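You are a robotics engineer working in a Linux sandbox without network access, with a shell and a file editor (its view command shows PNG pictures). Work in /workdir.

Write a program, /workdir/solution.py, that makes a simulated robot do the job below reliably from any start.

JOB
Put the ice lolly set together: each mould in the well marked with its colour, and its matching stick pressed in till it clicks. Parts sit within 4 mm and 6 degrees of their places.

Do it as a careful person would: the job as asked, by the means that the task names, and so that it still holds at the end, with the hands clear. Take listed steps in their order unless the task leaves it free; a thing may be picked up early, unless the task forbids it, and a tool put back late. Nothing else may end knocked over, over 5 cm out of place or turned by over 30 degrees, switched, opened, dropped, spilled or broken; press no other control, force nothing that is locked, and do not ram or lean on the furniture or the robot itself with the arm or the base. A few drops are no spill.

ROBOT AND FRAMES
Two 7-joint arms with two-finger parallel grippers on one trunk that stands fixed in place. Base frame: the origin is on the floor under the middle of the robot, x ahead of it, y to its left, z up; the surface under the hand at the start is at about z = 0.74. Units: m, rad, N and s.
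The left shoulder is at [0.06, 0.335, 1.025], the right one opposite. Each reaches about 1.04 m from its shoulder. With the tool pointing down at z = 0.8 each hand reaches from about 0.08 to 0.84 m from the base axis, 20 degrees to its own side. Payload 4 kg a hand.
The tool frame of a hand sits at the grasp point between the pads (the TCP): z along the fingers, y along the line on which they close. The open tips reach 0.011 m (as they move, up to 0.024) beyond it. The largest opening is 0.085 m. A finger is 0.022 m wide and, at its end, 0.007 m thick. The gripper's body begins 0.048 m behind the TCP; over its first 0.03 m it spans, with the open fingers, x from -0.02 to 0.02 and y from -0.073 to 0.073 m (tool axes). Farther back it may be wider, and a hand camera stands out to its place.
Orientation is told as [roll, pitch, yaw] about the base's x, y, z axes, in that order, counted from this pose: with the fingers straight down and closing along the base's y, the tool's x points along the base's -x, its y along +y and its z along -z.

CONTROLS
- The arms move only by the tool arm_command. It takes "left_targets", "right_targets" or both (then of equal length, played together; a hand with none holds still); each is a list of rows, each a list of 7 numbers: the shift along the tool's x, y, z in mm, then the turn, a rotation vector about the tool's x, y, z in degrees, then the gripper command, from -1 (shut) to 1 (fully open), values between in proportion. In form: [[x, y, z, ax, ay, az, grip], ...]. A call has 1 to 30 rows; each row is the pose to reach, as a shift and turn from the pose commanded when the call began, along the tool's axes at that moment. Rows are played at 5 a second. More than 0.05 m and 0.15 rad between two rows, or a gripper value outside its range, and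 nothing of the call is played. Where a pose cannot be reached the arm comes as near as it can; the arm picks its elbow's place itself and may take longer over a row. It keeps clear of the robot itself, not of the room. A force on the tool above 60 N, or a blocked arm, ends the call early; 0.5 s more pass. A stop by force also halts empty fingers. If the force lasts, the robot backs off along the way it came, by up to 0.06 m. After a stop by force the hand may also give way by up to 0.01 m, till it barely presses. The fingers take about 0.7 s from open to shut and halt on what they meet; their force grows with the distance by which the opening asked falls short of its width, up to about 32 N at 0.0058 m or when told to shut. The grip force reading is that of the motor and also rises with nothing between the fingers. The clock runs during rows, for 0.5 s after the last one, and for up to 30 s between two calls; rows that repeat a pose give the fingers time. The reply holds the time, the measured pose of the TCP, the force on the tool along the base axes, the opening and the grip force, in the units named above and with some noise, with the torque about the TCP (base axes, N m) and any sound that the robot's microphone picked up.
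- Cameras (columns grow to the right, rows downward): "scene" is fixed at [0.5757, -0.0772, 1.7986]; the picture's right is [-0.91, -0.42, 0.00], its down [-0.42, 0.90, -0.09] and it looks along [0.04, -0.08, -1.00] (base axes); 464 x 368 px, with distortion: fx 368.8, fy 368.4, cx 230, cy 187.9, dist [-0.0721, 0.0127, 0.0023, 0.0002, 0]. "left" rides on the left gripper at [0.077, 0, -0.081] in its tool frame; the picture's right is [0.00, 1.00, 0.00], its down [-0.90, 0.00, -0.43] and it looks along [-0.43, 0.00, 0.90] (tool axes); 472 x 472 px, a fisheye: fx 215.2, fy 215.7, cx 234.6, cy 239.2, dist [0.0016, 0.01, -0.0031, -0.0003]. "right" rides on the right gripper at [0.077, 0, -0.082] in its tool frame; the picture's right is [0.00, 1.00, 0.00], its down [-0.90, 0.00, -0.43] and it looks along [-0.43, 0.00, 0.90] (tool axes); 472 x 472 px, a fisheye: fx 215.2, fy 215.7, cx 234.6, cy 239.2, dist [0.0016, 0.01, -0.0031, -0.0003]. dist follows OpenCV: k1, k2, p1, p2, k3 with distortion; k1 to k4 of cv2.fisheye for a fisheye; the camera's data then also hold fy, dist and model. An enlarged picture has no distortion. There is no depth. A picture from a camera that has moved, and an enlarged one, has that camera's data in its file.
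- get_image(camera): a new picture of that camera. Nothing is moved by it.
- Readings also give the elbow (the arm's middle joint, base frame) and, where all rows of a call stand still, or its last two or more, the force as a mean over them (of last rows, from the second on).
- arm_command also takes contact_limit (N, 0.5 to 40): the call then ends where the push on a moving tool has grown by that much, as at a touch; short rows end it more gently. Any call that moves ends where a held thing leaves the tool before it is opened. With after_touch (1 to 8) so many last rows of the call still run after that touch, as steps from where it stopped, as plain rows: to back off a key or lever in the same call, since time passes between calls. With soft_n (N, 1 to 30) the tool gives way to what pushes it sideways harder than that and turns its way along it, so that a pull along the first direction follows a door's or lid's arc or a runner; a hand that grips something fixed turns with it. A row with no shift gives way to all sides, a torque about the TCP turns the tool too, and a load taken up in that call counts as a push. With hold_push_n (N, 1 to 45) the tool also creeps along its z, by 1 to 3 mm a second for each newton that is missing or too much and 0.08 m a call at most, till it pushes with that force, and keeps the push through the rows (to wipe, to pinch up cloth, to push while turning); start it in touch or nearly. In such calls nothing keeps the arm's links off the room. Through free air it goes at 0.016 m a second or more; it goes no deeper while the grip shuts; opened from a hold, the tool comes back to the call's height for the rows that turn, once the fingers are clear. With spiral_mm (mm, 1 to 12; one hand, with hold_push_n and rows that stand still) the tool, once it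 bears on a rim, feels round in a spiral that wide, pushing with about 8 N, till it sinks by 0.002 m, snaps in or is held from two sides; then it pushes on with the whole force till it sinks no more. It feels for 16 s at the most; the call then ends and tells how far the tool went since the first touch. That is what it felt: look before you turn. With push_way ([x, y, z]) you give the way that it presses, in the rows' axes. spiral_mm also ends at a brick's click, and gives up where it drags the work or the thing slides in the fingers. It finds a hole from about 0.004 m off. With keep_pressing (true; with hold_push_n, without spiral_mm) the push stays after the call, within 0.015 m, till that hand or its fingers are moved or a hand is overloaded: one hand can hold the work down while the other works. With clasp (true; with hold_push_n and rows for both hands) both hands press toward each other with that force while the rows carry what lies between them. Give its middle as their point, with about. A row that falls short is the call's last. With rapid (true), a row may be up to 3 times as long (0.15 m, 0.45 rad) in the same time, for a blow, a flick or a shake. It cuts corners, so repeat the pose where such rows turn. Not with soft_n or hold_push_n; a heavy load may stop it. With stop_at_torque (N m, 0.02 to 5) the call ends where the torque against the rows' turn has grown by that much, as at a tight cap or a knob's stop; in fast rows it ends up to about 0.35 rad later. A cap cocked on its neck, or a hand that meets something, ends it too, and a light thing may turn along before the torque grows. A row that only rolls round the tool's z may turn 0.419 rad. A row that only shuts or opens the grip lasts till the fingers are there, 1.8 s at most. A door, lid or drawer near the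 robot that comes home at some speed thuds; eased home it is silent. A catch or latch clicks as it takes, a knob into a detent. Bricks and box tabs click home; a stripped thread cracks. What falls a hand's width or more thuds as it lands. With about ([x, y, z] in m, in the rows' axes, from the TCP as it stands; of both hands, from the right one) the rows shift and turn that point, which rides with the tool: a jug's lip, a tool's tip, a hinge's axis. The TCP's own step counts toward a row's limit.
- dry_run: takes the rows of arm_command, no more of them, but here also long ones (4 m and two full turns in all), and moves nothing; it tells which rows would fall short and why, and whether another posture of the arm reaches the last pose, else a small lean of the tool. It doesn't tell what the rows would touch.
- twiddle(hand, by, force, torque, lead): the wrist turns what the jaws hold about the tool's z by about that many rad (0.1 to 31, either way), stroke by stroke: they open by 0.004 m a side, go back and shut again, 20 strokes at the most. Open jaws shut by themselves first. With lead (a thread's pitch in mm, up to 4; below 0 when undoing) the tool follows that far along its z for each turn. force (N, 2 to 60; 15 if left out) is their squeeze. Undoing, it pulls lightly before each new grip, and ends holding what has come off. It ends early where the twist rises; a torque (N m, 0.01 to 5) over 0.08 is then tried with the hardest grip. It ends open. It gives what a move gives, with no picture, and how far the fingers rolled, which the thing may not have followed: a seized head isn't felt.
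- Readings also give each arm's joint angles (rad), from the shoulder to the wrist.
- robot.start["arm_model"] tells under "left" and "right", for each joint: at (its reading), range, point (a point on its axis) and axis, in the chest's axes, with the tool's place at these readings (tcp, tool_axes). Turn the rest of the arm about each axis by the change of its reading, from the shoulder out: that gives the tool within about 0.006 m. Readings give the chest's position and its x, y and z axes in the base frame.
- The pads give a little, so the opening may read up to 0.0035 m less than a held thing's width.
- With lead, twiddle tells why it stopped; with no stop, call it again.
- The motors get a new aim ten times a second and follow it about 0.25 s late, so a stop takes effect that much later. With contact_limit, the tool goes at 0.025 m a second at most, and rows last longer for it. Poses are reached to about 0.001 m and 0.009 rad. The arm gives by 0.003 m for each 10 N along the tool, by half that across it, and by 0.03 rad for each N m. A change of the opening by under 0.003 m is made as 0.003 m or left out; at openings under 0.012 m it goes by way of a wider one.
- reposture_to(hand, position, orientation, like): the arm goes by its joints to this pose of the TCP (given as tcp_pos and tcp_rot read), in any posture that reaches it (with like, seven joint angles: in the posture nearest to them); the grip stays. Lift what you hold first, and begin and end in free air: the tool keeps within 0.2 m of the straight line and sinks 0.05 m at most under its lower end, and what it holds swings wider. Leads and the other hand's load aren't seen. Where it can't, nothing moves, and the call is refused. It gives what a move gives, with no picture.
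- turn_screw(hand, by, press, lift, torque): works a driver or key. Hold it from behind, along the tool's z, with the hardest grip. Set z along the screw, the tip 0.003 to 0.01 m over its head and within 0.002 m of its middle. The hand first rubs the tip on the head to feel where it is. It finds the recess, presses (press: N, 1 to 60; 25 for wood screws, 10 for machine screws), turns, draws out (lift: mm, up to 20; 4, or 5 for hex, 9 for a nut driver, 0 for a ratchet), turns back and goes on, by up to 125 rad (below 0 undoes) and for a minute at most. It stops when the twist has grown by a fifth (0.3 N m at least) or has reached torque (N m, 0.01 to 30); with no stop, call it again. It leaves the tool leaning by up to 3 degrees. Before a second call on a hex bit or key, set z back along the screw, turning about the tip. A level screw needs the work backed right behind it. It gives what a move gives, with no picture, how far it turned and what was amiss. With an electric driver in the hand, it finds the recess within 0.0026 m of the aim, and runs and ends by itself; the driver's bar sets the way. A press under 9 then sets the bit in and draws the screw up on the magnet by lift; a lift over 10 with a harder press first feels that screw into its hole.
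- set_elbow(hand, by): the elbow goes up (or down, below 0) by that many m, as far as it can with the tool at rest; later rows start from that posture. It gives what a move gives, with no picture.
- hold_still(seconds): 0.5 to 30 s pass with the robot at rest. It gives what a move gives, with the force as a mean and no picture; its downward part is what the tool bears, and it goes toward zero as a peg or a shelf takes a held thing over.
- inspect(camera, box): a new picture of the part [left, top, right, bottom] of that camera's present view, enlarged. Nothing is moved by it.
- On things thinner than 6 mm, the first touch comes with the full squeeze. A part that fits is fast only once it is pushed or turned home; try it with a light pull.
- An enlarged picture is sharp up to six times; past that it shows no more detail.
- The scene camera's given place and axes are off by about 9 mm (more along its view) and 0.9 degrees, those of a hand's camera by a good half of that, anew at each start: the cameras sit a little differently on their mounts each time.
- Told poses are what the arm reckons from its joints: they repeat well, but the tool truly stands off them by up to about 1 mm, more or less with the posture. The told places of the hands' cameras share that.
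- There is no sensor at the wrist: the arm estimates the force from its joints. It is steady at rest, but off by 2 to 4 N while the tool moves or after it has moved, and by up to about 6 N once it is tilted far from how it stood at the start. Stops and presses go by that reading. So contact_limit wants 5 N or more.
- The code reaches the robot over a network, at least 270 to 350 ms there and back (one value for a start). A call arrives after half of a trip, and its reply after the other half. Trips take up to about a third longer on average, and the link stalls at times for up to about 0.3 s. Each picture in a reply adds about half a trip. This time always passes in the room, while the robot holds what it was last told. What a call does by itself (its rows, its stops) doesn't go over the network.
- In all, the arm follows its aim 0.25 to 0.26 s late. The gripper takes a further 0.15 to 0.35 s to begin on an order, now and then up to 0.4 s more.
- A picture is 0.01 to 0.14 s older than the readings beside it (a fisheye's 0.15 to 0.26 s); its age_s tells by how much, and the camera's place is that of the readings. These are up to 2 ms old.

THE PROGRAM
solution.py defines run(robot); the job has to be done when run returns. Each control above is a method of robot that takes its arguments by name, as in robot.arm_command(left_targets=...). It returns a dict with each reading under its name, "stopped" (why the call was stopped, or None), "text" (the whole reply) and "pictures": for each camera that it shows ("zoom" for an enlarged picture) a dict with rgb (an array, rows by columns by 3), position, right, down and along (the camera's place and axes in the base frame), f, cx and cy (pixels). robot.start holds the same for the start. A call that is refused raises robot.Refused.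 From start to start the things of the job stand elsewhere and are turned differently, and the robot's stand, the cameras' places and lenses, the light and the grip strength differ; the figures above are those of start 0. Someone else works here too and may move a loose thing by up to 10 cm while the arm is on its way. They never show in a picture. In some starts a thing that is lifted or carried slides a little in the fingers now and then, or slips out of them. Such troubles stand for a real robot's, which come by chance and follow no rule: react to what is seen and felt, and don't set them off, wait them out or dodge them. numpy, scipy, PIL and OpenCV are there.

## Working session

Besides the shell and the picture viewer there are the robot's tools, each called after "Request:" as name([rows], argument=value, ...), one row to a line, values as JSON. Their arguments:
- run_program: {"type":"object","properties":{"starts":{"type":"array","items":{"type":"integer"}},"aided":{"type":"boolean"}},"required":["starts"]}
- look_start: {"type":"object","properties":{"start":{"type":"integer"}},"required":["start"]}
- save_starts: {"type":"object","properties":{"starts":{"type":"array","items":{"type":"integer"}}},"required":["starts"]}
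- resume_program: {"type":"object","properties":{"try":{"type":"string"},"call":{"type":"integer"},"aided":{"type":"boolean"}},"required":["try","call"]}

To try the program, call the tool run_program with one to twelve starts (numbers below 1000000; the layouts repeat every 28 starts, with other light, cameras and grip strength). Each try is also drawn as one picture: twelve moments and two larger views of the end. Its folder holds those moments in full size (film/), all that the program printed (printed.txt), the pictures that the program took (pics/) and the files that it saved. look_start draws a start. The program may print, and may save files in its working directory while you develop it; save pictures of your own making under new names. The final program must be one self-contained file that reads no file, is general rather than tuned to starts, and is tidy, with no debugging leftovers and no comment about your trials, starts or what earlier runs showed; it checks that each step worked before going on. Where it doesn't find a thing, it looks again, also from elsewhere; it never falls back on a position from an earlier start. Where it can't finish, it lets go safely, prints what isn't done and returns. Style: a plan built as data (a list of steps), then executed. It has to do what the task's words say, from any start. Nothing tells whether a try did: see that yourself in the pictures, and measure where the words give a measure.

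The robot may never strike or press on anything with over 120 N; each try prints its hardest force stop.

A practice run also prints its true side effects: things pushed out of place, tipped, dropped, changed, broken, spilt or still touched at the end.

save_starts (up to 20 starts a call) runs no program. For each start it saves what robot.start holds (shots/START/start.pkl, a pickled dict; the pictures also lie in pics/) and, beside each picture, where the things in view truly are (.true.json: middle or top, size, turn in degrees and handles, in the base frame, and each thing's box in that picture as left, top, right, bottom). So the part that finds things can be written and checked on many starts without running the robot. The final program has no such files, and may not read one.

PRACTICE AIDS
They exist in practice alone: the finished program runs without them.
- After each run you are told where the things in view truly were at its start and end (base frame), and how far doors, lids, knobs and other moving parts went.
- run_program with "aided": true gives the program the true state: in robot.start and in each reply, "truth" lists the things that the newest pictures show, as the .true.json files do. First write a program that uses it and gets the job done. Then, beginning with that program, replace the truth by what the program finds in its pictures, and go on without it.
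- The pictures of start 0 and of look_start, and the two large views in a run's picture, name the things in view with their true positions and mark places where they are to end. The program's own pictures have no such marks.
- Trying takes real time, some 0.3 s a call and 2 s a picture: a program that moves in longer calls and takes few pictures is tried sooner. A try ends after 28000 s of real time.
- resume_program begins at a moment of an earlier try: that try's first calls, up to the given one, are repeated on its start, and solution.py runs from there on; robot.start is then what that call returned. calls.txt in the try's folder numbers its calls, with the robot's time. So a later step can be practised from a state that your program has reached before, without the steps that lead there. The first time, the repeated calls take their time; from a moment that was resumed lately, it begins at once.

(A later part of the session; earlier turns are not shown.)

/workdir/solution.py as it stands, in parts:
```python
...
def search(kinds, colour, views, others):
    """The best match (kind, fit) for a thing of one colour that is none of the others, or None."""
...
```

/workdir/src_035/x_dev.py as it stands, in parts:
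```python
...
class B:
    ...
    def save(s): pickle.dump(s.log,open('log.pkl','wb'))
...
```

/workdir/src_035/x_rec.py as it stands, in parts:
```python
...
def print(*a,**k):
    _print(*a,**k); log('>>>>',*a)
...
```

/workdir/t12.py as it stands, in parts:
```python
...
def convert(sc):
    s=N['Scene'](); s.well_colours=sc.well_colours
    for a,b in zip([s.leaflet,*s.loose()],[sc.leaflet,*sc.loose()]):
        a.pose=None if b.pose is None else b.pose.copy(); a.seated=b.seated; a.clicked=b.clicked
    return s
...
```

Request:
run_program(starts=[207568,162732,720478,773321,391114,839405,738319,41889,504616,430283,480451,345606])

```text
start 207568: the program ran to its end; ended at 1453 s after 671 calls; force stops 0; side effects: none; picture: runs/037_start207568/film.png
truly, at the start (base frame, m): lolly stand middle [0.713, -0.163, 0.76], turned -175.0 degrees; red lolly mould middle [0.429, -0.31, 0.782], turned 25.0 degrees; orange lolly mould middle [0.622, -0.356, 0.782], turned -44.0 degrees; yellow lolly mould middle [0.455, -0.108, 0.782], turned -171.0 degrees; green lolly mould middle [0.528, -0.293, 0.782], turned 17.0 degrees; blue lolly mould middle [0.392, -0.1, 0.782], turned 109.0 degrees; purple lolly mould middle [0.498, -0.515, 0.782], turned -154.0 degrees; red lolly stick middle [0.761, -0.601, 0.76], turned 163.0 degrees; orange lolly stick middle [0.738, 0.324, 0.76], turned 119.0 degrees; yellow lolly stick middle [0.396, 0.049, 0.76], turned 89.0 degrees; green lolly stick middle [0.422, -0.482, 0.76], turned -1.0 degrees; blue lolly stick middle [0.744, -0.348, 0.76], turned 109.0 degrees; purple lolly stick middle [0.395, 0.186, 0.76], turned -103.0 degrees; stick holder middle [0.543, 0.306, 0.772], turned -106.0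 degrees; stick holder middle [0.56, -0.63, 0.772], turned -90.0 degrees
truly, at the end (base frame, m): lolly stand middle [0.716, -0.163, 0.76], turned -175.0 degrees; red lolly mould middle [0.788, -0.127, 0.786], turned -175.0 degrees; orange lolly mould middle [0.714, -0.133, 0.786], turned 5.0 degrees; yellow lolly mould middle [0.639, -0.139, 0.786], turned -175.0 degrees; green lolly mould middle [0.794, -0.192, 0.786], turned 5.0 degrees; blue lolly mould middle [0.72, -0.199, 0.786], turned -175.0 degrees; purple lolly mould middle [0.645, -0.205, 0.786], turned -175.0 degrees; red lolly stick middle [0.788, -0.127, 0.819], turned 5.0 degrees; orange lolly stick middle [0.714, -0.133, 0.819], turned 5.0 degrees; yellow lolly stick middle [0.639, -0.139, 0.819], turned 5.0 degrees; green lolly stick middle [0.795, -0.192, 0.819], turned 5.0 degrees; blue lolly stick middle [0.72, -0.199, 0.819], turned 5.0 degrees; purple lolly stick middle [0.645, -0.205, 0.819], turned -175.0 degrees; stick holder middle [0.56, -0.63, 0.772], turned -90.0 degrees
All moulds are in their wells, and all sticks clicked in.

start 162732: the program ran to its end; ended at 1756 s after 790 calls; force stops 0; side effects: none; picture: runs/037_start162732/film.png
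truly, at the start (base frame, m): lolly stand middle [0.665, -0.087, 0.76], turned -157.0 degrees; red lolly mould middle [0.438, -0.19, 0.782], turned 171.0 degrees; orange lolly mould middle [0.726, -0.269, 0.782], turned 86.0 degrees; yellow lolly mould middle [0.506, -0.44, 0.782], turned -76.0 degrees; green lolly mould middle [0.607, 0.167, 0.782], turned 34.0 degrees; blue lolly mould middle [0.736, 0.102, 0.782], turned 3.0 degrees; purple lolly mould middle [0.67, -0.501, 0.782], turned -162.0 degrees; red lolly stick middle [0.471, -0.272, 0.76], turned 121.0 degrees; orange lolly stick middle [0.483, 0.384, 0.76], turned -18.0 degrees; yellow lolly stick middle [0.38, -0.066, 0.76], turned 95.0 degrees; green lolly stick middle [0.362, -0.476, 0.76], turned -43.0 degrees; blue lolly stick middle [0.743, -0.697, 0.76], turned 143.0 degrees; purple lolly stick middle [0.694, 0.405, 0.76], turned 52.0 degrees; stick holder middle [0.61, 0.3, 0.772], turned -90.0 degrees; stick holder middle [0.61, -0.58, 0.772], turned -90.0 degrees
truly, at the end (base frame, m): lolly stand middle [0.667, -0.087, 0.76], turned -157.0 degrees; red lolly mould middle [0.725, -0.03, 0.786], turned 23.0 degrees; orange lolly mould middle [0.656, -0.06, 0.786], turned 23.0 degrees; yellow lolly mould middle [0.587, -0.089, 0.786], turned 23.0 degrees; green lolly mould middle [0.751, -0.092, 0.786], turned 23.0 degrees; blue lolly mould middle [0.682, -0.12, 0.786], turned 23.0 degrees; purple lolly mould middle [0.613, -0.15, 0.786], turned 23.0 degrees; red lolly stick middle [0.726, -0.03, 0.819], turned 23.0 degrees; orange lolly stick middle [0.656, -0.06, 0.819], turned 22.0 degrees; yellow lolly stick middle [0.587, -0.088, 0.819], turned 23.0 degrees; green lolly stick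 middle [0.752, -0.092, 0.819], turned 23.0 degrees; blue lolly stick middle [0.682, -0.12, 0.819], turned 23.0 degrees; purple lolly stick middle [0.613, -0.15, 0.819], turned 23.0 degrees; stick holder middle [0.61, -0.58, 0.772], turned -90.0 degrees
seat mould purple: the purple mould slipped out of the fingers
seat stick blue: the blue stick slipped out of the fingers
seat stick orange: the orange stick slipped out of the fingers
All moulds are in their wells, and all sticks clicked in.

start 720478: the program ran to its end; ended at 1677 s after 751 calls; force stops 0; side effects: none; picture: runs/037_start720478/film.png
truly, at the start (base frame, m): lolly stand middle [0.571, -0.177, 0.76], turned -90.0 degrees; red lolly mould middle [0.705, 0.166, 0.782], turned 146.0 degrees; orange lolly mould middle [0.699, -0.255, 0.782], turned -20.0 degrees; yellow lolly mould middle [0.706, -0.109, 0.782], turned -177.0 degrees; green lolly mould middle [0.601, 0.054, 0.782], turned 34.0 degrees; blue lolly mould middle [0.421, -0.177, 0.782], turned 57.0 degrees; purple lolly mould middle [0.4, -0.364, 0.782], turned 52.0 degrees; red lolly stick middle [0.575, -0.434, 0.76], turned 180.0 degrees; orange lolly stick middle [0.356, 0.261, 0.76], turned 19.0 degrees; yellow lolly stick middle [0.337, 0.061, 0.76], turned 131.0 degrees; green lolly stick middle [0.667, -0.392, 0.76], turned 32.0 degrees; blue lolly stick middle [0.49, -0.47, 0.76], turned 17.0 degrees; purple lolly stick middle [0.567, 0.189, 0.76], turned 133.0 degrees; stick holder middle [0.56, 0.3, 0.772], turned -90.0 degrees; stick holder middle [0.56, -0.58, 0.772], turned -90.0 degrees
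truly, at the end (base frame, m): lolly stand middle [0.571, -0.18, 0.76], turned -90.0 degrees; red lolly mould middle [0.541, -0.105, 0.786], turned 90.0 degrees; orange lolly mould middle [0.542, -0.181, 0.786], turned 90.0 degrees; yellow lolly mould middle [0.542, -0.256, 0.786], turned 90.0 degrees; green lolly mould middle [0.606, -0.105, 0.786], turned -89.0 degrees; blue lolly mould middle [0.607, -0.18, 0.786], turned 90.0 degrees; purple lolly mould middle [0.608, -0.255, 0.786], turned 90.0 degrees; red lolly stick middle [0.541, -0.105, 0.819], turned 90.0 degrees; orange lolly stick middle [0.542, -0.181, 0.819], turned 90.0 degrees; yellow lolly stick middle [0.542, -0.256, 0.819], turned 90.0 degrees; green lolly stick middle [0.606, -0.105, 0.819], turned 91.0 degrees; blue lolly stick middle [0.607, -0.18, 0.819], turned -90.0 degrees; purple lolly stick middle [0.608, -0.256, 0.819], turned 91.0 degrees; stick holder middle [0.56, -0.58, 0.772], turned -90.0 degrees
seat mould purple: the purple mould slipped out of the fingers
seat stick blue: the blue stick slipped out of the fingers
seat stick red: the red stick slipped out of the fingers
All moulds are in their wells, and all sticks clicked in.

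start 773321: the program ran to its end; ended at 1275 s after 598 calls; force stops 0; side effects: none; picture: runs/037_start773321/film.png
truly, at the start (base frame, m): lolly stand middle [0.469, -0.095, 0.76], turned -169.0 degrees; red lolly mould middle [0.784, 0.039, 0.782], turned 89.0 degrees; orange lolly mould middle [0.604, -0.256, 0.782], turned -16.0 degrees; yellow lolly mould middle [0.7, -0.279, 0.782], turned 70.0 degrees; green lolly mould middle [0.653, 0.048, 0.782], turned 81.0 degrees; blue lolly mould middle [0.659, -0.12, 0.782], turned 41.0 degrees; purple lolly mould middle [0.448, 0.057, 0.782], turned -8.0 degrees; red lolly stick middle [0.503, -0.277, 0.76], turned 9.0 degrees; orange lolly stick middle [0.558, 0.171, 0.76], turned -82.0 degrees; yellow lolly stick middle [0.733, 0.309, 0.76], turned -90.0 degrees; green lolly stick middle [0.757, -0.379, 0.76], turned 133.0 degrees; blue lolly stick middle [0.384, -0.346, 0.76], turned 40.0 degrees; purple lolly stick middle [0.647, 0.454, 0.76], turned -171.0 degrees; stick holder middle [0.56, 0.35, 0.772], turned -90.0 degrees
truly, at the end (base frame, m): lolly stand middle [0.47, -0.095, 0.76], turned -169.0 degrees; red lolly mould middle [0.538, -0.051, 0.786], turned -169.0 degrees; orange lolly mould middle [0.465, -0.065, 0.786], turned 11.0 degrees; yellow lolly mould middle [0.391, -0.08, 0.786], turned 11.0 degrees; green lolly mould middle [0.551, -0.115, 0.786], turned 11.0 degrees; blue lolly mould middle [0.477, -0.13, 0.786], turned 11.0 degrees; purple lolly mould middle [0.403, -0.145, 0.786], turned 11.0 degrees; red lolly stick middle [0.539, -0.051, 0.819], turned -169.0 degrees; orange lolly stick middle [0.465, -0.065, 0.819], turned -168.0 degrees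; yellow lolly stick middle [0.391, -0.079, 0.819], turned -169.0 degrees; green lolly stick middle [0.551, -0.115, 0.819], turned -169.0 degrees; blue lolly stick middle [0.477, -0.13, 0.819], turned -169.0 degrees; purple lolly stick middle [0.404, -0.145, 0.819], turned -169.0 degrees; stick holder middle [0.56, -0.53, 0.772], turned -90.0 degrees
All moulds are in their wells, and all sticks clicked in.

start 391114: the program ran to its end; ended at 1562 s after 679 calls; force stops 0; side effects: none; picture: runs/037_start391114/film.png
truly, at the start (base frame, m): lolly stand middle [0.571, -0.177, 0.76], turned -90.0 degrees; red lolly mould middle [0.705, 0.166, 0.782], turned 146.0 degrees; orange lolly mould middle [0.699, -0.255, 0.782], turned -20.0 degrees; yellow lolly mould middle [0.706, -0.109, 0.782], turned -177.0 degrees; green lolly mould middle [0.601, 0.054, 0.782], turned 34.0 degrees; blue lolly mould middle [0.421, -0.177, 0.782], turned 57.0 degrees; purple lolly mould middle [0.4, -0.364, 0.782], turned 52.0 degrees; red lolly stick middle [0.575, -0.434, 0.76], turned 180.0 degrees; orange lolly stick middle [0.356, 0.261, 0.76], turned 19.0 degrees; yellow lolly stick middle [0.337, 0.061, 0.76], turned 131.0 degrees; green lolly stick middle [0.667, -0.392, 0.76], turned 32.0 degrees; blue lolly stick middle [0.49, -0.47, 0.76], turned 17.0 degrees; purple lolly stick middle [0.567, 0.189, 0.76], turned 133.0 degrees; stick holder middle [0.56, 0.3, 0.772], turned -90.0 degrees; stick holder middle [0.56, -0.58, 0.772], turned -90.0 degrees; leaflet middle [0.888, -0.107, 0.873], turned -101.0 degrees
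truly, at the end (base frame, m): lolly stand middle [0.572, -0.177, 0.76], turned -90.0 degrees; red lolly mould middle [0.541, -0.103, 0.786], turned 90.0 degrees; orange lolly mould middle [0.542, -0.178, 0.786], turned 90.0 degrees; yellow lolly mould middle [0.542, -0.253, 0.786], turned 90.0 degrees; green lolly mould middle [0.607, -0.103, 0.786], turned -90.0 degrees; blue lolly mould middle [0.608, -0.178, 0.786], turned -89.0 degrees; purple lolly mould middle [0.608, -0.253, 0.786], turned -90.0 degrees; red lolly stick middle [0.541, -0.103, 0.819], turned 90.0 degrees; orange lolly stick middle [0.542, -0.178, 0.819], turned 91.0 degrees; yellow lolly stick middle [0.542, -0.253, 0.819], turned 89.0 degrees; green lolly stick middle [0.607, -0.103, 0.819], turned 90.0 degrees; blue lolly stick middle [0.608, -0.178, 0.819], turned 91.0 degrees; purple lolly stick middle [0.608, -0.253, 0.819], turned 90.0 degrees; stick holder middle [0.56, -0.58, 0.772], turned -90.0 degrees
seat stick red: the red stick slipped out of the fingers
All moulds are in their wells, and all sticks clicked in.

start 839405: the program ran to its end; ended at 1443 s after 648 calls; force stops 0; side effects: none; picture: runs/037_start839405/film.png
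truly, at the start (base frame, m): lolly stand middle [0.666, -0.167, 0.76], turned 29.0 degrees; red lolly mould middle [0.756, 0.009, 0.782], turned 4.0 degrees; orange lolly mould middle [0.619, -0.421, 0.782], turned 37.0 degrees; yellow lolly mould middle [0.406, -0.222, 0.782], turned -81.0 degrees; green lolly mould middle [0.642, 0.168, 0.782], turned -170.0 degrees; blue lolly mould middle [0.438, -0.034, 0.782], turned -121.0 degrees; purple lolly mould middle [0.666, -0.33, 0.782], turned 11.0 degrees; red lolly stick middle [0.541, -0.659, 0.76], turned -95.0 degrees; orange lolly stick middle [0.531, 0.397, 0.76], turned 54.0 degrees; yellow lolly stick middle [0.507, 0.105, 0.76], turned 139.0 degrees; green lolly stick middle [0.767, -0.478, 0.76], turned -16.0 degrees; blue lolly stick middle [0.483, -0.426, 0.76], turned 72.0 degrees; purple lolly stick middle [0.648, 0.022, 0.76], turned 109.0 degrees; stick holder middle [0.61, 0.3, 0.772], turned -90.0 degrees; stick holder middle [0.61, -0.58, 0.772], turned -90.0 degrees
truly, at the end (base frame, m): lolly stand middle [0.667, -0.167, 0.76], turned 29.0 degrees; red lolly mould middle [0.616, -0.228, 0.786], turned 29.0 degrees; orange lolly mould middle [0.682, -0.193, 0.786], turned 28.0 degrees; yellow lolly mould middle [0.748, -0.157, 0.786], turned 29.0 degrees; green lolly mould middle [0.585, -0.171, 0.786], turned -151.0 degrees; blue lolly mould middle [0.651, -0.135, 0.786], turned -152.0 degrees; purple lolly mould middle [0.716, -0.1, 0.786], turned 29.0 degrees; red lolly stick middle [0.617, -0.228, 0.819], turned 29.0 degrees; orange lolly stick middle [0.683, -0.193, 0.819], turned 28.0 degrees; yellow lolly stick middle [0.748, -0.157, 0.819], turned 28.0 degrees; green lolly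 stick middle [0.585, -0.171, 0.819], turned 28.0 degrees; blue lolly stick middle [0.651, -0.135, 0.819], turned 28.0 degrees; purple lolly stick middle [0.716, -0.099, 0.819], turned 29.0 degrees; stick holder middle [0.61, -0.58, 0.772], turned -90.0 degrees
seat stick orange: the orange stick slipped out of the fingers
All moulds are in their wells, and all sticks clicked in.

start 738319: the program ran to its end; ended at 1312 s after 584 calls; force stops 0; side effects: none; picture: runs/037_start738319/film.png
truly, at the start (base frame, m): lolly stand middle [0.773, -0.038, 0.76], turned 82.0 degrees; red lolly mould middle [0.582, -0.214, 0.782], turned -116.0 degrees; orange lolly mould middle [0.637, -0.112, 0.782], turned -157.0 degrees; yellow lolly mould middle [0.664, -0.204, 0.782], turned 21.0 degrees; green lolly mould middle [0.613, -0.015, 0.782], turned -65.0 degrees; blue lolly mould middle [0.643, -0.328, 0.782], turned 144.0 degrees; purple lolly mould middle [0.731, -0.511, 0.782], turned 62.0 degrees; red lolly stick middle [0.769, -0.327, 0.76], turned -124.0 degrees; orange lolly stick middle [0.396, 0.098, 0.76], turned -178.0 degrees; yellow lolly stick middle [0.492, 0.025, 0.76], turned -46.0 degrees; green lolly stick middle [0.524, -0.783, 0.76], turned 106.0 degrees; blue lolly stick middle [0.597, -0.432, 0.76], turned 95.0 degrees; purple lolly stick middle [0.54, 0.283, 0.76], turned 143.0 degrees; stick holder middle [0.648, 0.228, 0.772], turned -93.0 degrees
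truly, at the end (base frame, m): lolly stand middle [0.774, -0.037, 0.76], turned 82.0 degrees; red lolly mould middle [0.794, -0.115, 0.786], turned -98.0 degrees; orange lolly mould middle [0.804, -0.042, 0.786], turned -98.0 degrees; yellow lolly mould middle [0.814, 0.032, 0.786], turned 82.0 degrees; green lolly mould middle [0.729, -0.107, 0.786], turned -98.0 degrees; blue lolly mould middle [0.738, -0.032, 0.786], turned -98.0 degrees; purple lolly mould middle [0.749, 0.042, 0.786], turned 82.0 degrees; red lolly stick middle [0.794, -0.115, 0.819], turned 82.0 degrees; orange lolly stick middle [0.804, -0.042, 0.819], turned 82.0 degrees; yellow lolly stick middle [0.814, 0.031, 0.819], turned 82.0 degrees; green lolly stick middle [0.729, -0.108, 0.819], turned 82.0 degrees; blue lolly stick middle [0.738, -0.032, 0.819], turned 82.0 degrees; purple lolly stick middle [0.749, 0.042, 0.819], turned 82.0 degrees; stick holder middle [0.564, -0.718, 0.772], turned -91.0 degrees
All moulds are in their wells, and all sticks clicked in.

start 41889: the program ran to its end; ended at 1524 s after 682 calls; force stops 0; side effects: none; picture: runs/037_start41889/film.png
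truly, at the start (base frame, m): lolly stand middle [0.543, -0.151, 0.76], turned -89.0 degrees; red lolly mould middle [0.333, 0.147, 0.782], turned 82.0 degrees; orange lolly mould middle [0.425, -0.268, 0.782], turned 83.0 degrees; yellow lolly mould middle [0.505, -0.376, 0.782], turned 120.0 degrees; green lolly mould middle [0.519, 0.14, 0.782], turned -51.0 degrees; blue lolly mould middle [0.615, 0.125, 0.782], turned 49.0 degrees; purple lolly mould middle [0.737, -0.15, 0.782], turned 61.0 degrees; red lolly stick middle [0.431, -0.675, 0.76], turned -147.0 degrees; orange lolly stick middle [0.7, 0.015, 0.76], turned 141.0 degrees; yellow lolly stick middle [0.786, 0.224, 0.76], turned 6.0 degrees; green lolly stick middle [0.724, -0.381, 0.76], turned 171.0 degrees; blue lolly stick middle [0.629, -0.426, 0.76], turned 112.0 degrees; purple lolly stick middle [0.702, 0.155, 0.76], turned 94.0 degrees; stick holder middle [0.56, 0.3, 0.772], turned -90.0 degrees; stick holder middle [0.56, -0.58, 0.772], turned -90.0 degrees
truly, at the end (base frame, m): lolly stand middle [0.543, -0.151, 0.76], turned -89.0 degrees; red lolly mould middle [0.511, -0.077, 0.786], turned -89.0 degrees; orange lolly mould middle [0.514, -0.151, 0.786], turned 91.0 degrees; yellow lolly mould middle [0.515, -0.227, 0.786], turned 91.0 degrees; green lolly mould middle [0.578, -0.074, 0.786], turned -89.0 degrees; blue lolly mould middle [0.58, -0.151, 0.786], turned -89.0 degrees; purple lolly mould middle [0.581, -0.225, 0.786], turned 91.0 degrees; red lolly stick middle [0.511, -0.077, 0.819], turned 91.0 degrees; orange lolly stick middle [0.514, -0.151, 0.819], turned 91.0 degrees; yellow lolly stick middle [0.515, -0.227, 0.819], turned 91.0 degrees; green lolly stick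 middle [0.578, -0.075, 0.819], turned 92.0 degrees; blue lolly stick middle [0.58, -0.151, 0.819], turned 91.0 degrees; purple lolly stick middle [0.581, -0.225, 0.819], turned 91.0 degrees; stick holder middle [0.56, -0.58, 0.772], turned -90.0 degrees
seat stick blue: the wood holder is not where it was
All moulds are in their wells, and all sticks clicked in.

start 504616: the program ran to its end; ended at 1684 s after 785 calls; force stops 0; side effects: none; picture: runs/037_start504616/film.png
truly, at the start (base frame, m): lolly stand middle [0.467, -0.156, 0.76], turned 154.0 degrees; red lolly mould middle [0.377, 0.015, 0.782], turned 57.0 degrees; orange lolly mould middle [0.784, -0.23, 0.782], turned 145.0 degrees; yellow lolly mould middle [0.684, -0.009, 0.782], turned 162.0 degrees; green lolly mould middle [0.517, 0.14, 0.782], turned -79.0 degrees; blue lolly mould middle [0.597, 0.041, 0.782], turned 44.0 degrees; purple lolly mould middle [0.713, -0.201, 0.782], turned -49.0 degrees; red lolly stick middle [0.777, -0.39, 0.76], turned 77.0 degrees; orange lolly stick middle [0.784, 0.192, 0.76], turned -88.0 degrees; yellow lolly stick middle [0.822, 0.02, 0.76], turned 164.0 degrees; green lolly stick middle [0.516, -0.467, 0.76], turned 170.0 degrees; blue lolly stick middle [0.62, -0.358, 0.76], turned 45.0 degrees; purple lolly stick middle [0.63, 0.175, 0.76], turned -173.0 degrees; stick holder middle [0.66, -0.58, 0.772], turned -90.0 degrees; stick holder middle [0.66, 0.3, 0.772], turned -90.0 degrees
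truly, at the end (base frame, m): lolly stand middle [0.468, -0.155, 0.76], turned 154.0 degrees; red lolly mould middle [0.55, -0.161, 0.786], turned -26.0 degrees; orange lolly mould middle [0.482, -0.128, 0.786], turned 154.0 degrees; yellow lolly mould middle [0.414, -0.095, 0.786], turned 154.0 degrees; green lolly mould middle [0.521, -0.22, 0.786], turned 154.0 degrees; blue lolly mould middle [0.452, -0.188, 0.786], turned 154.0 degrees; purple lolly mould middle [0.385, -0.154, 0.786], turned 154.0 degrees; red lolly stick middle [0.55, -0.161, 0.819], turned -26.0 degrees; orange lolly stick middle [0.482, -0.128, 0.819], turned -26.0 degrees; yellow lolly stick middle [0.414, -0.095, 0.819], turned -26.0 degrees; green lolly stick middle [0.52, -0.22, 0.819], turned 154.0 degrees; blue lolly stick middle [0.453, -0.188, 0.819], turned -26.0 degrees; purple lolly stick middle [0.385, -0.154, 0.819], turned -26.0 degrees
seat stick orange: the orange stick slipped out of the fingers
seat stick red: the red stick slipped out of the fingers
All moulds are in their wells, and all sticks clicked in.

start 430283: the program ran to its end; ended at 1677 s after 749 calls; force stops 0; side effects: none; picture: runs/037_start430283/film.png
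truly, at the start (base frame, m): lolly stand middle [0.598, -0.138, 0.76], turned -89.0 degrees; red lolly mould middle [0.44, -0.203, 0.782], turned -52.0 degrees; orange lolly mould middle [0.465, -0.124, 0.782], turned 121.0 degrees; yellow lolly mould middle [0.441, -0.319, 0.782], turned -54.0 degrees; green lolly mould middle [0.358, 0.056, 0.782], turned -47.0 degrees; blue lolly mould middle [0.735, -0.205, 0.782], turned -118.0 degrees; purple lolly mould middle [0.617, -0.316, 0.782], turned -110.0 degrees; red lolly stick middle [0.792, -0.556, 0.76], turned 179.0 degrees; orange lolly stick middle [0.809, 0.323, 0.76], turned 30.0 degrees; yellow lolly stick middle [0.498, 0.065, 0.76], turned 15.0 degrees; green lolly stick middle [0.532, -0.403, 0.76], turned 88.0 degrees; blue lolly stick middle [0.659, -0.489, 0.76], turned -59.0 degrees; purple lolly stick middle [0.609, 0.178, 0.76], turned 101.0 degrees; stick holder middle [0.61, -0.58, 0.772], turned -90.0 degrees; stick holder middle [0.693, 0.334, 0.772], turned -122.0 degrees
truly, at the end (base frame, m): lolly stand middle [0.6, -0.138, 0.76], turned -89.0 degrees; red lolly mould middle [0.568, -0.063, 0.786], turned -89.0 degrees; orange lolly mould middle [0.57, -0.139, 0.786], turned 91.0 degrees; yellow lolly mould middle [0.572, -0.214, 0.786], turned -89.0 degrees; green lolly mould middle [0.634, -0.062, 0.786], turned -89.0 degrees; blue lolly mould middle [0.636, -0.138, 0.786], turned -89.0 degrees; purple lolly mould middle [0.638, -0.213, 0.786], turned -89.0 degrees; red lolly stick middle [0.568, -0.063, 0.819], turned 91.0 degrees; orange lolly stick middle [0.57, -0.138, 0.819], turned 91.0 degrees; yellow lolly stick middle [0.572, -0.215, 0.819], turned 91.0 degrees; green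 lolly stick middle [0.634, -0.062, 0.819], turned 92.0 degrees; blue lolly stick middle [0.636, -0.139, 0.819], turned 92.0 degrees; purple lolly stick middle [0.638, -0.213, 0.819], turned 91.0 degrees; stick holder middle [0.61, -0.58, 0.772], turned -90.0 degrees
seat stick orange: the left hand fell short of its aim
All moulds are in their wells, and all sticks clicked in.

start 480451: the program ran to its end; ended at 1512 s after 674 calls; force stops 0; side effects: none; picture: runs/037_start480451/film.png
truly, at the start (base frame, m): lolly stand middle [0.654, -0.067, 0.76], turned -11.0 degrees; red lolly mould middle [0.633, 0.162, 0.782], turned 134.0 degrees; orange lolly mould middle [0.642, -0.205, 0.782], turned 155.0 degrees; yellow lolly mould middle [0.646, -0.335, 0.782], turned -5.0 degrees; green lolly mould middle [0.529, 0.176, 0.782], turned 111.0 degrees; blue lolly mould middle [0.438, -0.098, 0.782], turned 132.0 degrees; purple lolly mould middle [0.374, -0.356, 0.782], turned 102.0 degrees; red lolly stick middle [0.792, -0.448, 0.76], turned 7.0 degrees; orange lolly stick middle [0.738, 0.133, 0.76], turned 167.0 degrees; yellow lolly stick middle [0.576, 0.285, 0.76], turned -110.0 degrees; green lolly stick middle [0.812, -0.298, 0.76], turned 13.0 degrees; blue lolly stick middle [0.533, -0.223, 0.76], turned 177.0 degrees; purple lolly stick middle [0.723, 0.205, 0.76], turned -178.0 degrees; stick holder middle [0.56, 0.4, 0.772], turned -90.0 degrees; stick holder middle [0.56, -0.48, 0.772], turned -90.0 degrees
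truly, at the end (base frame, m): lolly stand middle [0.655, -0.066, 0.76], turned -11.0 degrees; red lolly mould middle [0.575, -0.081, 0.786], turned 169.0 degrees; orange lolly mould middle [0.649, -0.096, 0.786], turned 169.0 degrees; yellow lolly mould middle [0.723, -0.11, 0.786], turned -12.0 degrees; green lolly mould middle [0.588, -0.016, 0.786], turned -11.0 degrees; blue lolly mould middle [0.663, -0.031, 0.786], turned -11.0 degrees; purple lolly mould middle [0.736, -0.046, 0.786], turned -11.0 degrees; red lolly stick middle [0.574, -0.081, 0.819], turned 169.0 degrees; orange lolly stick middle [0.65, -0.097, 0.819], turned 170.0 degrees; yellow lolly stick middle [0.724, -0.111, 0.819], turned 168.0 degrees; green lolly stick middle [0.588, -0.016, 0.819], turned 168.0 degrees; blue lolly stick middle [0.663, -0.031, 0.819], turned 169.0 degrees; purple lolly stick middle [0.737, -0.046, 0.819], turned 169.0 degrees; stick holder middle [0.56, -0.48, 0.772], turned -90.0 degrees; stick holder middle [0.56, 0.4, 0.772], turned -90.0 degrees
All moulds are in their wells, and all sticks clicked in.

start 345606: the program ran to its end; ended at 1332 s after 589 calls; force stops 0; side effects: none; picture: runs/037_start345606/film.png
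truly, at the start (base frame, m): lolly stand middle [0.675, 0.012, 0.76], turned 13.0 degrees; red lolly mould middle [0.602, -0.189, 0.782], turned -83.0 degrees; orange lolly mould middle [0.835, -0.175, 0.782], turned -99.0 degrees; yellow lolly mould middle [0.532, -0.212, 0.782], turned 16.0 degrees; green lolly mould middle [0.633, 0.317, 0.782], turned -26.0 degrees; blue lolly mould middle [0.518, -0.147, 0.782], turned -46.0 degrees; purple lolly mould middle [0.574, -0.33, 0.782], turned 102.0 degrees; red lolly stick middle [0.833, -0.353, 0.76], turned -157.0 degrees; orange lolly stick middle [0.703, 0.246, 0.76], turned -88.0 degrees; yellow lolly stick middle [0.427, 0.343, 0.76], turned -44.0 degrees; green lolly stick middle [0.462, -0.311, 0.76], turned -172.0 degrees; blue lolly stick middle [0.676, -0.306, 0.76], turned 39.0 degrees; purple lolly stick middle [0.411, 0.183, 0.76], turned -161.0 degrees; stick holder middle [0.61, 0.4, 0.772], turned -90.0 degrees
truly, at the end (base frame, m): lolly stand middle [0.677, 0.011, 0.76], turned 13.0 degrees; red lolly mould middle [0.611, -0.034, 0.786], turned -167.0 degrees; orange lolly mould middle [0.683, -0.018, 0.786], turned 13.0 degrees; yellow lolly mould middle [0.757, -0.003, 0.786], turned 13.0 degrees; green lolly mould middle [0.596, 0.029, 0.786], turned 13.0 degrees; blue lolly mould middle [0.67, 0.046, 0.786], turned 13.0 degrees; purple lolly mould middle [0.743, 0.062, 0.786], turned 13.0 degrees; red lolly stick middle [0.611, -0.034, 0.819], turned -167.0 degrees; orange lolly stick middle [0.684, -0.018, 0.819], turned -167.0 degrees; yellow lolly stick middle [0.758, -0.002, 0.819], turned 13.0 degrees; green lolly stick middle [0.597, 0.029, 0.819], turned 13.0 degrees; blue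 lolly stick middle [0.67, 0.046, 0.819], turned 13.0 degrees; purple lolly stick middle [0.743, 0.062, 0.819], turned 13.0 degrees; stick holder middle [0.61, -0.48, 0.772], turned -90.0 degrees
All moulds are in their wells, and all sticks clicked in.
```

```bash
cd /workdir && cmp solution.py runs/037_start345606/solution.py && cmp solution.py final_035.py && echo same
echo slips $(cat runs/03[567]_*/printed.txt | grep -c slipped) in $(grep -l slipped runs/03[567]_*/printed.txt | wc -l) tries
grep -v "slipped\|All moulds" runs/03[567]_*/printed.txt
python3 - <<'EOF'
import glob,os,re
from PIL import Image,ImageDraw
ds=sorted(glob.glob('runs/036_*')+glob.glob('runs/037_*'))
print('layouts',len({int(re.search(r'start(\d+)',d).group(1))%28 for d in glob.glob('runs/03[567]_*')}))
W=Image.new('RGB',(6*280,4*280))
for i,d in enumerate(ds):
    names=sorted(glob.glob(d+'/pics/*.png'),key=lambda p:int(os.path.basename(p).split('_')[0]))
    im=Image.open(names[-3]).convert('RGB').crop((116,60,356,300)).resize((280,280),Image.LANCZOS); ImageDraw.Draw(im).text((4,4),d[9:],fill=(255,255,0))
    W.paste(im,(280*(i%6),280*(i//6)))
W.save('v/ends037.png')
EOF
```

```text
same
slips 25 in 13 tries
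runs/035_start169315/printed.txt:seat stick green: the green stick is not to be seen where it was
runs/035_start323083/printed.txt:seat stick red: the wood holder is not where it was
runs/035_start323083/printed.txt:seat stick red: the wood holder is not where it was
runs/035_start690851/printed.txt:seat stick purple: the orange stick is not where it was
runs/036_start513605/printed.txt:seat stick blue: the wood holder is not where it was
runs/037_start41889/printed.txt:seat stick blue: the wood holder is not where it was
runs/037_start430283/printed.txt:seat stick orange: the left hand fell short of its aim
layouts 28
```

View /workdir/v/ends037.png

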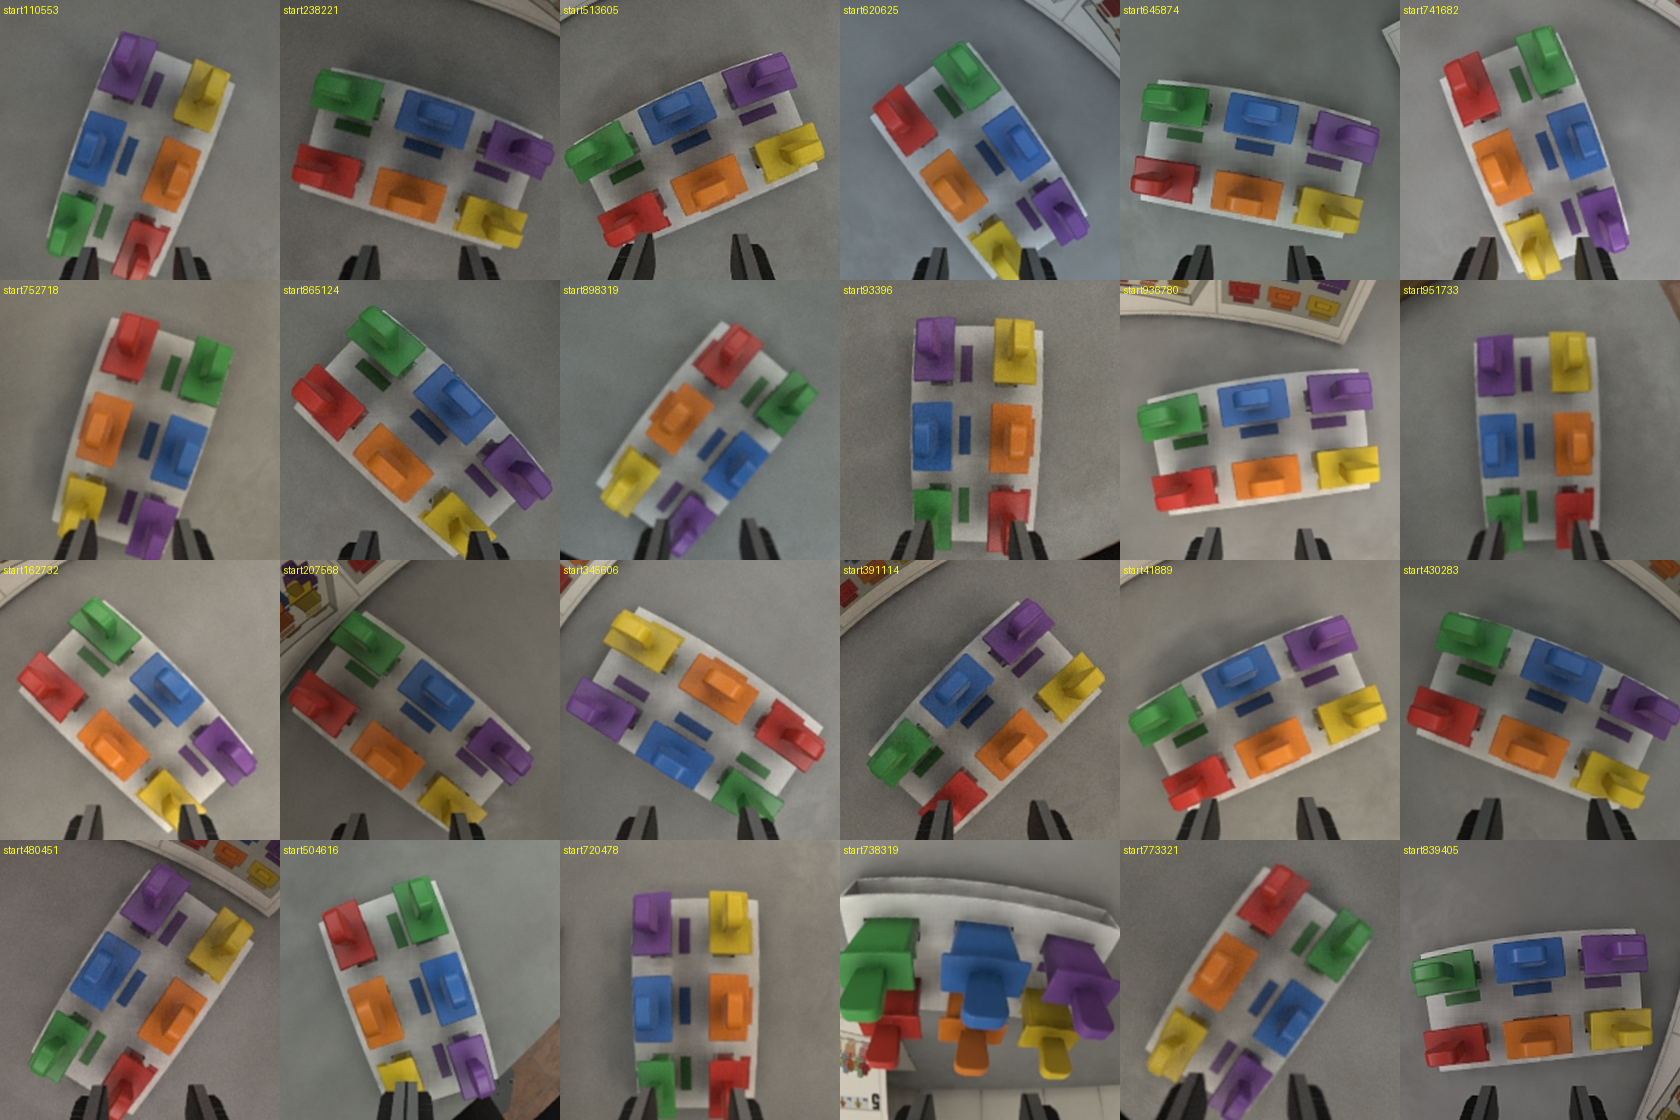

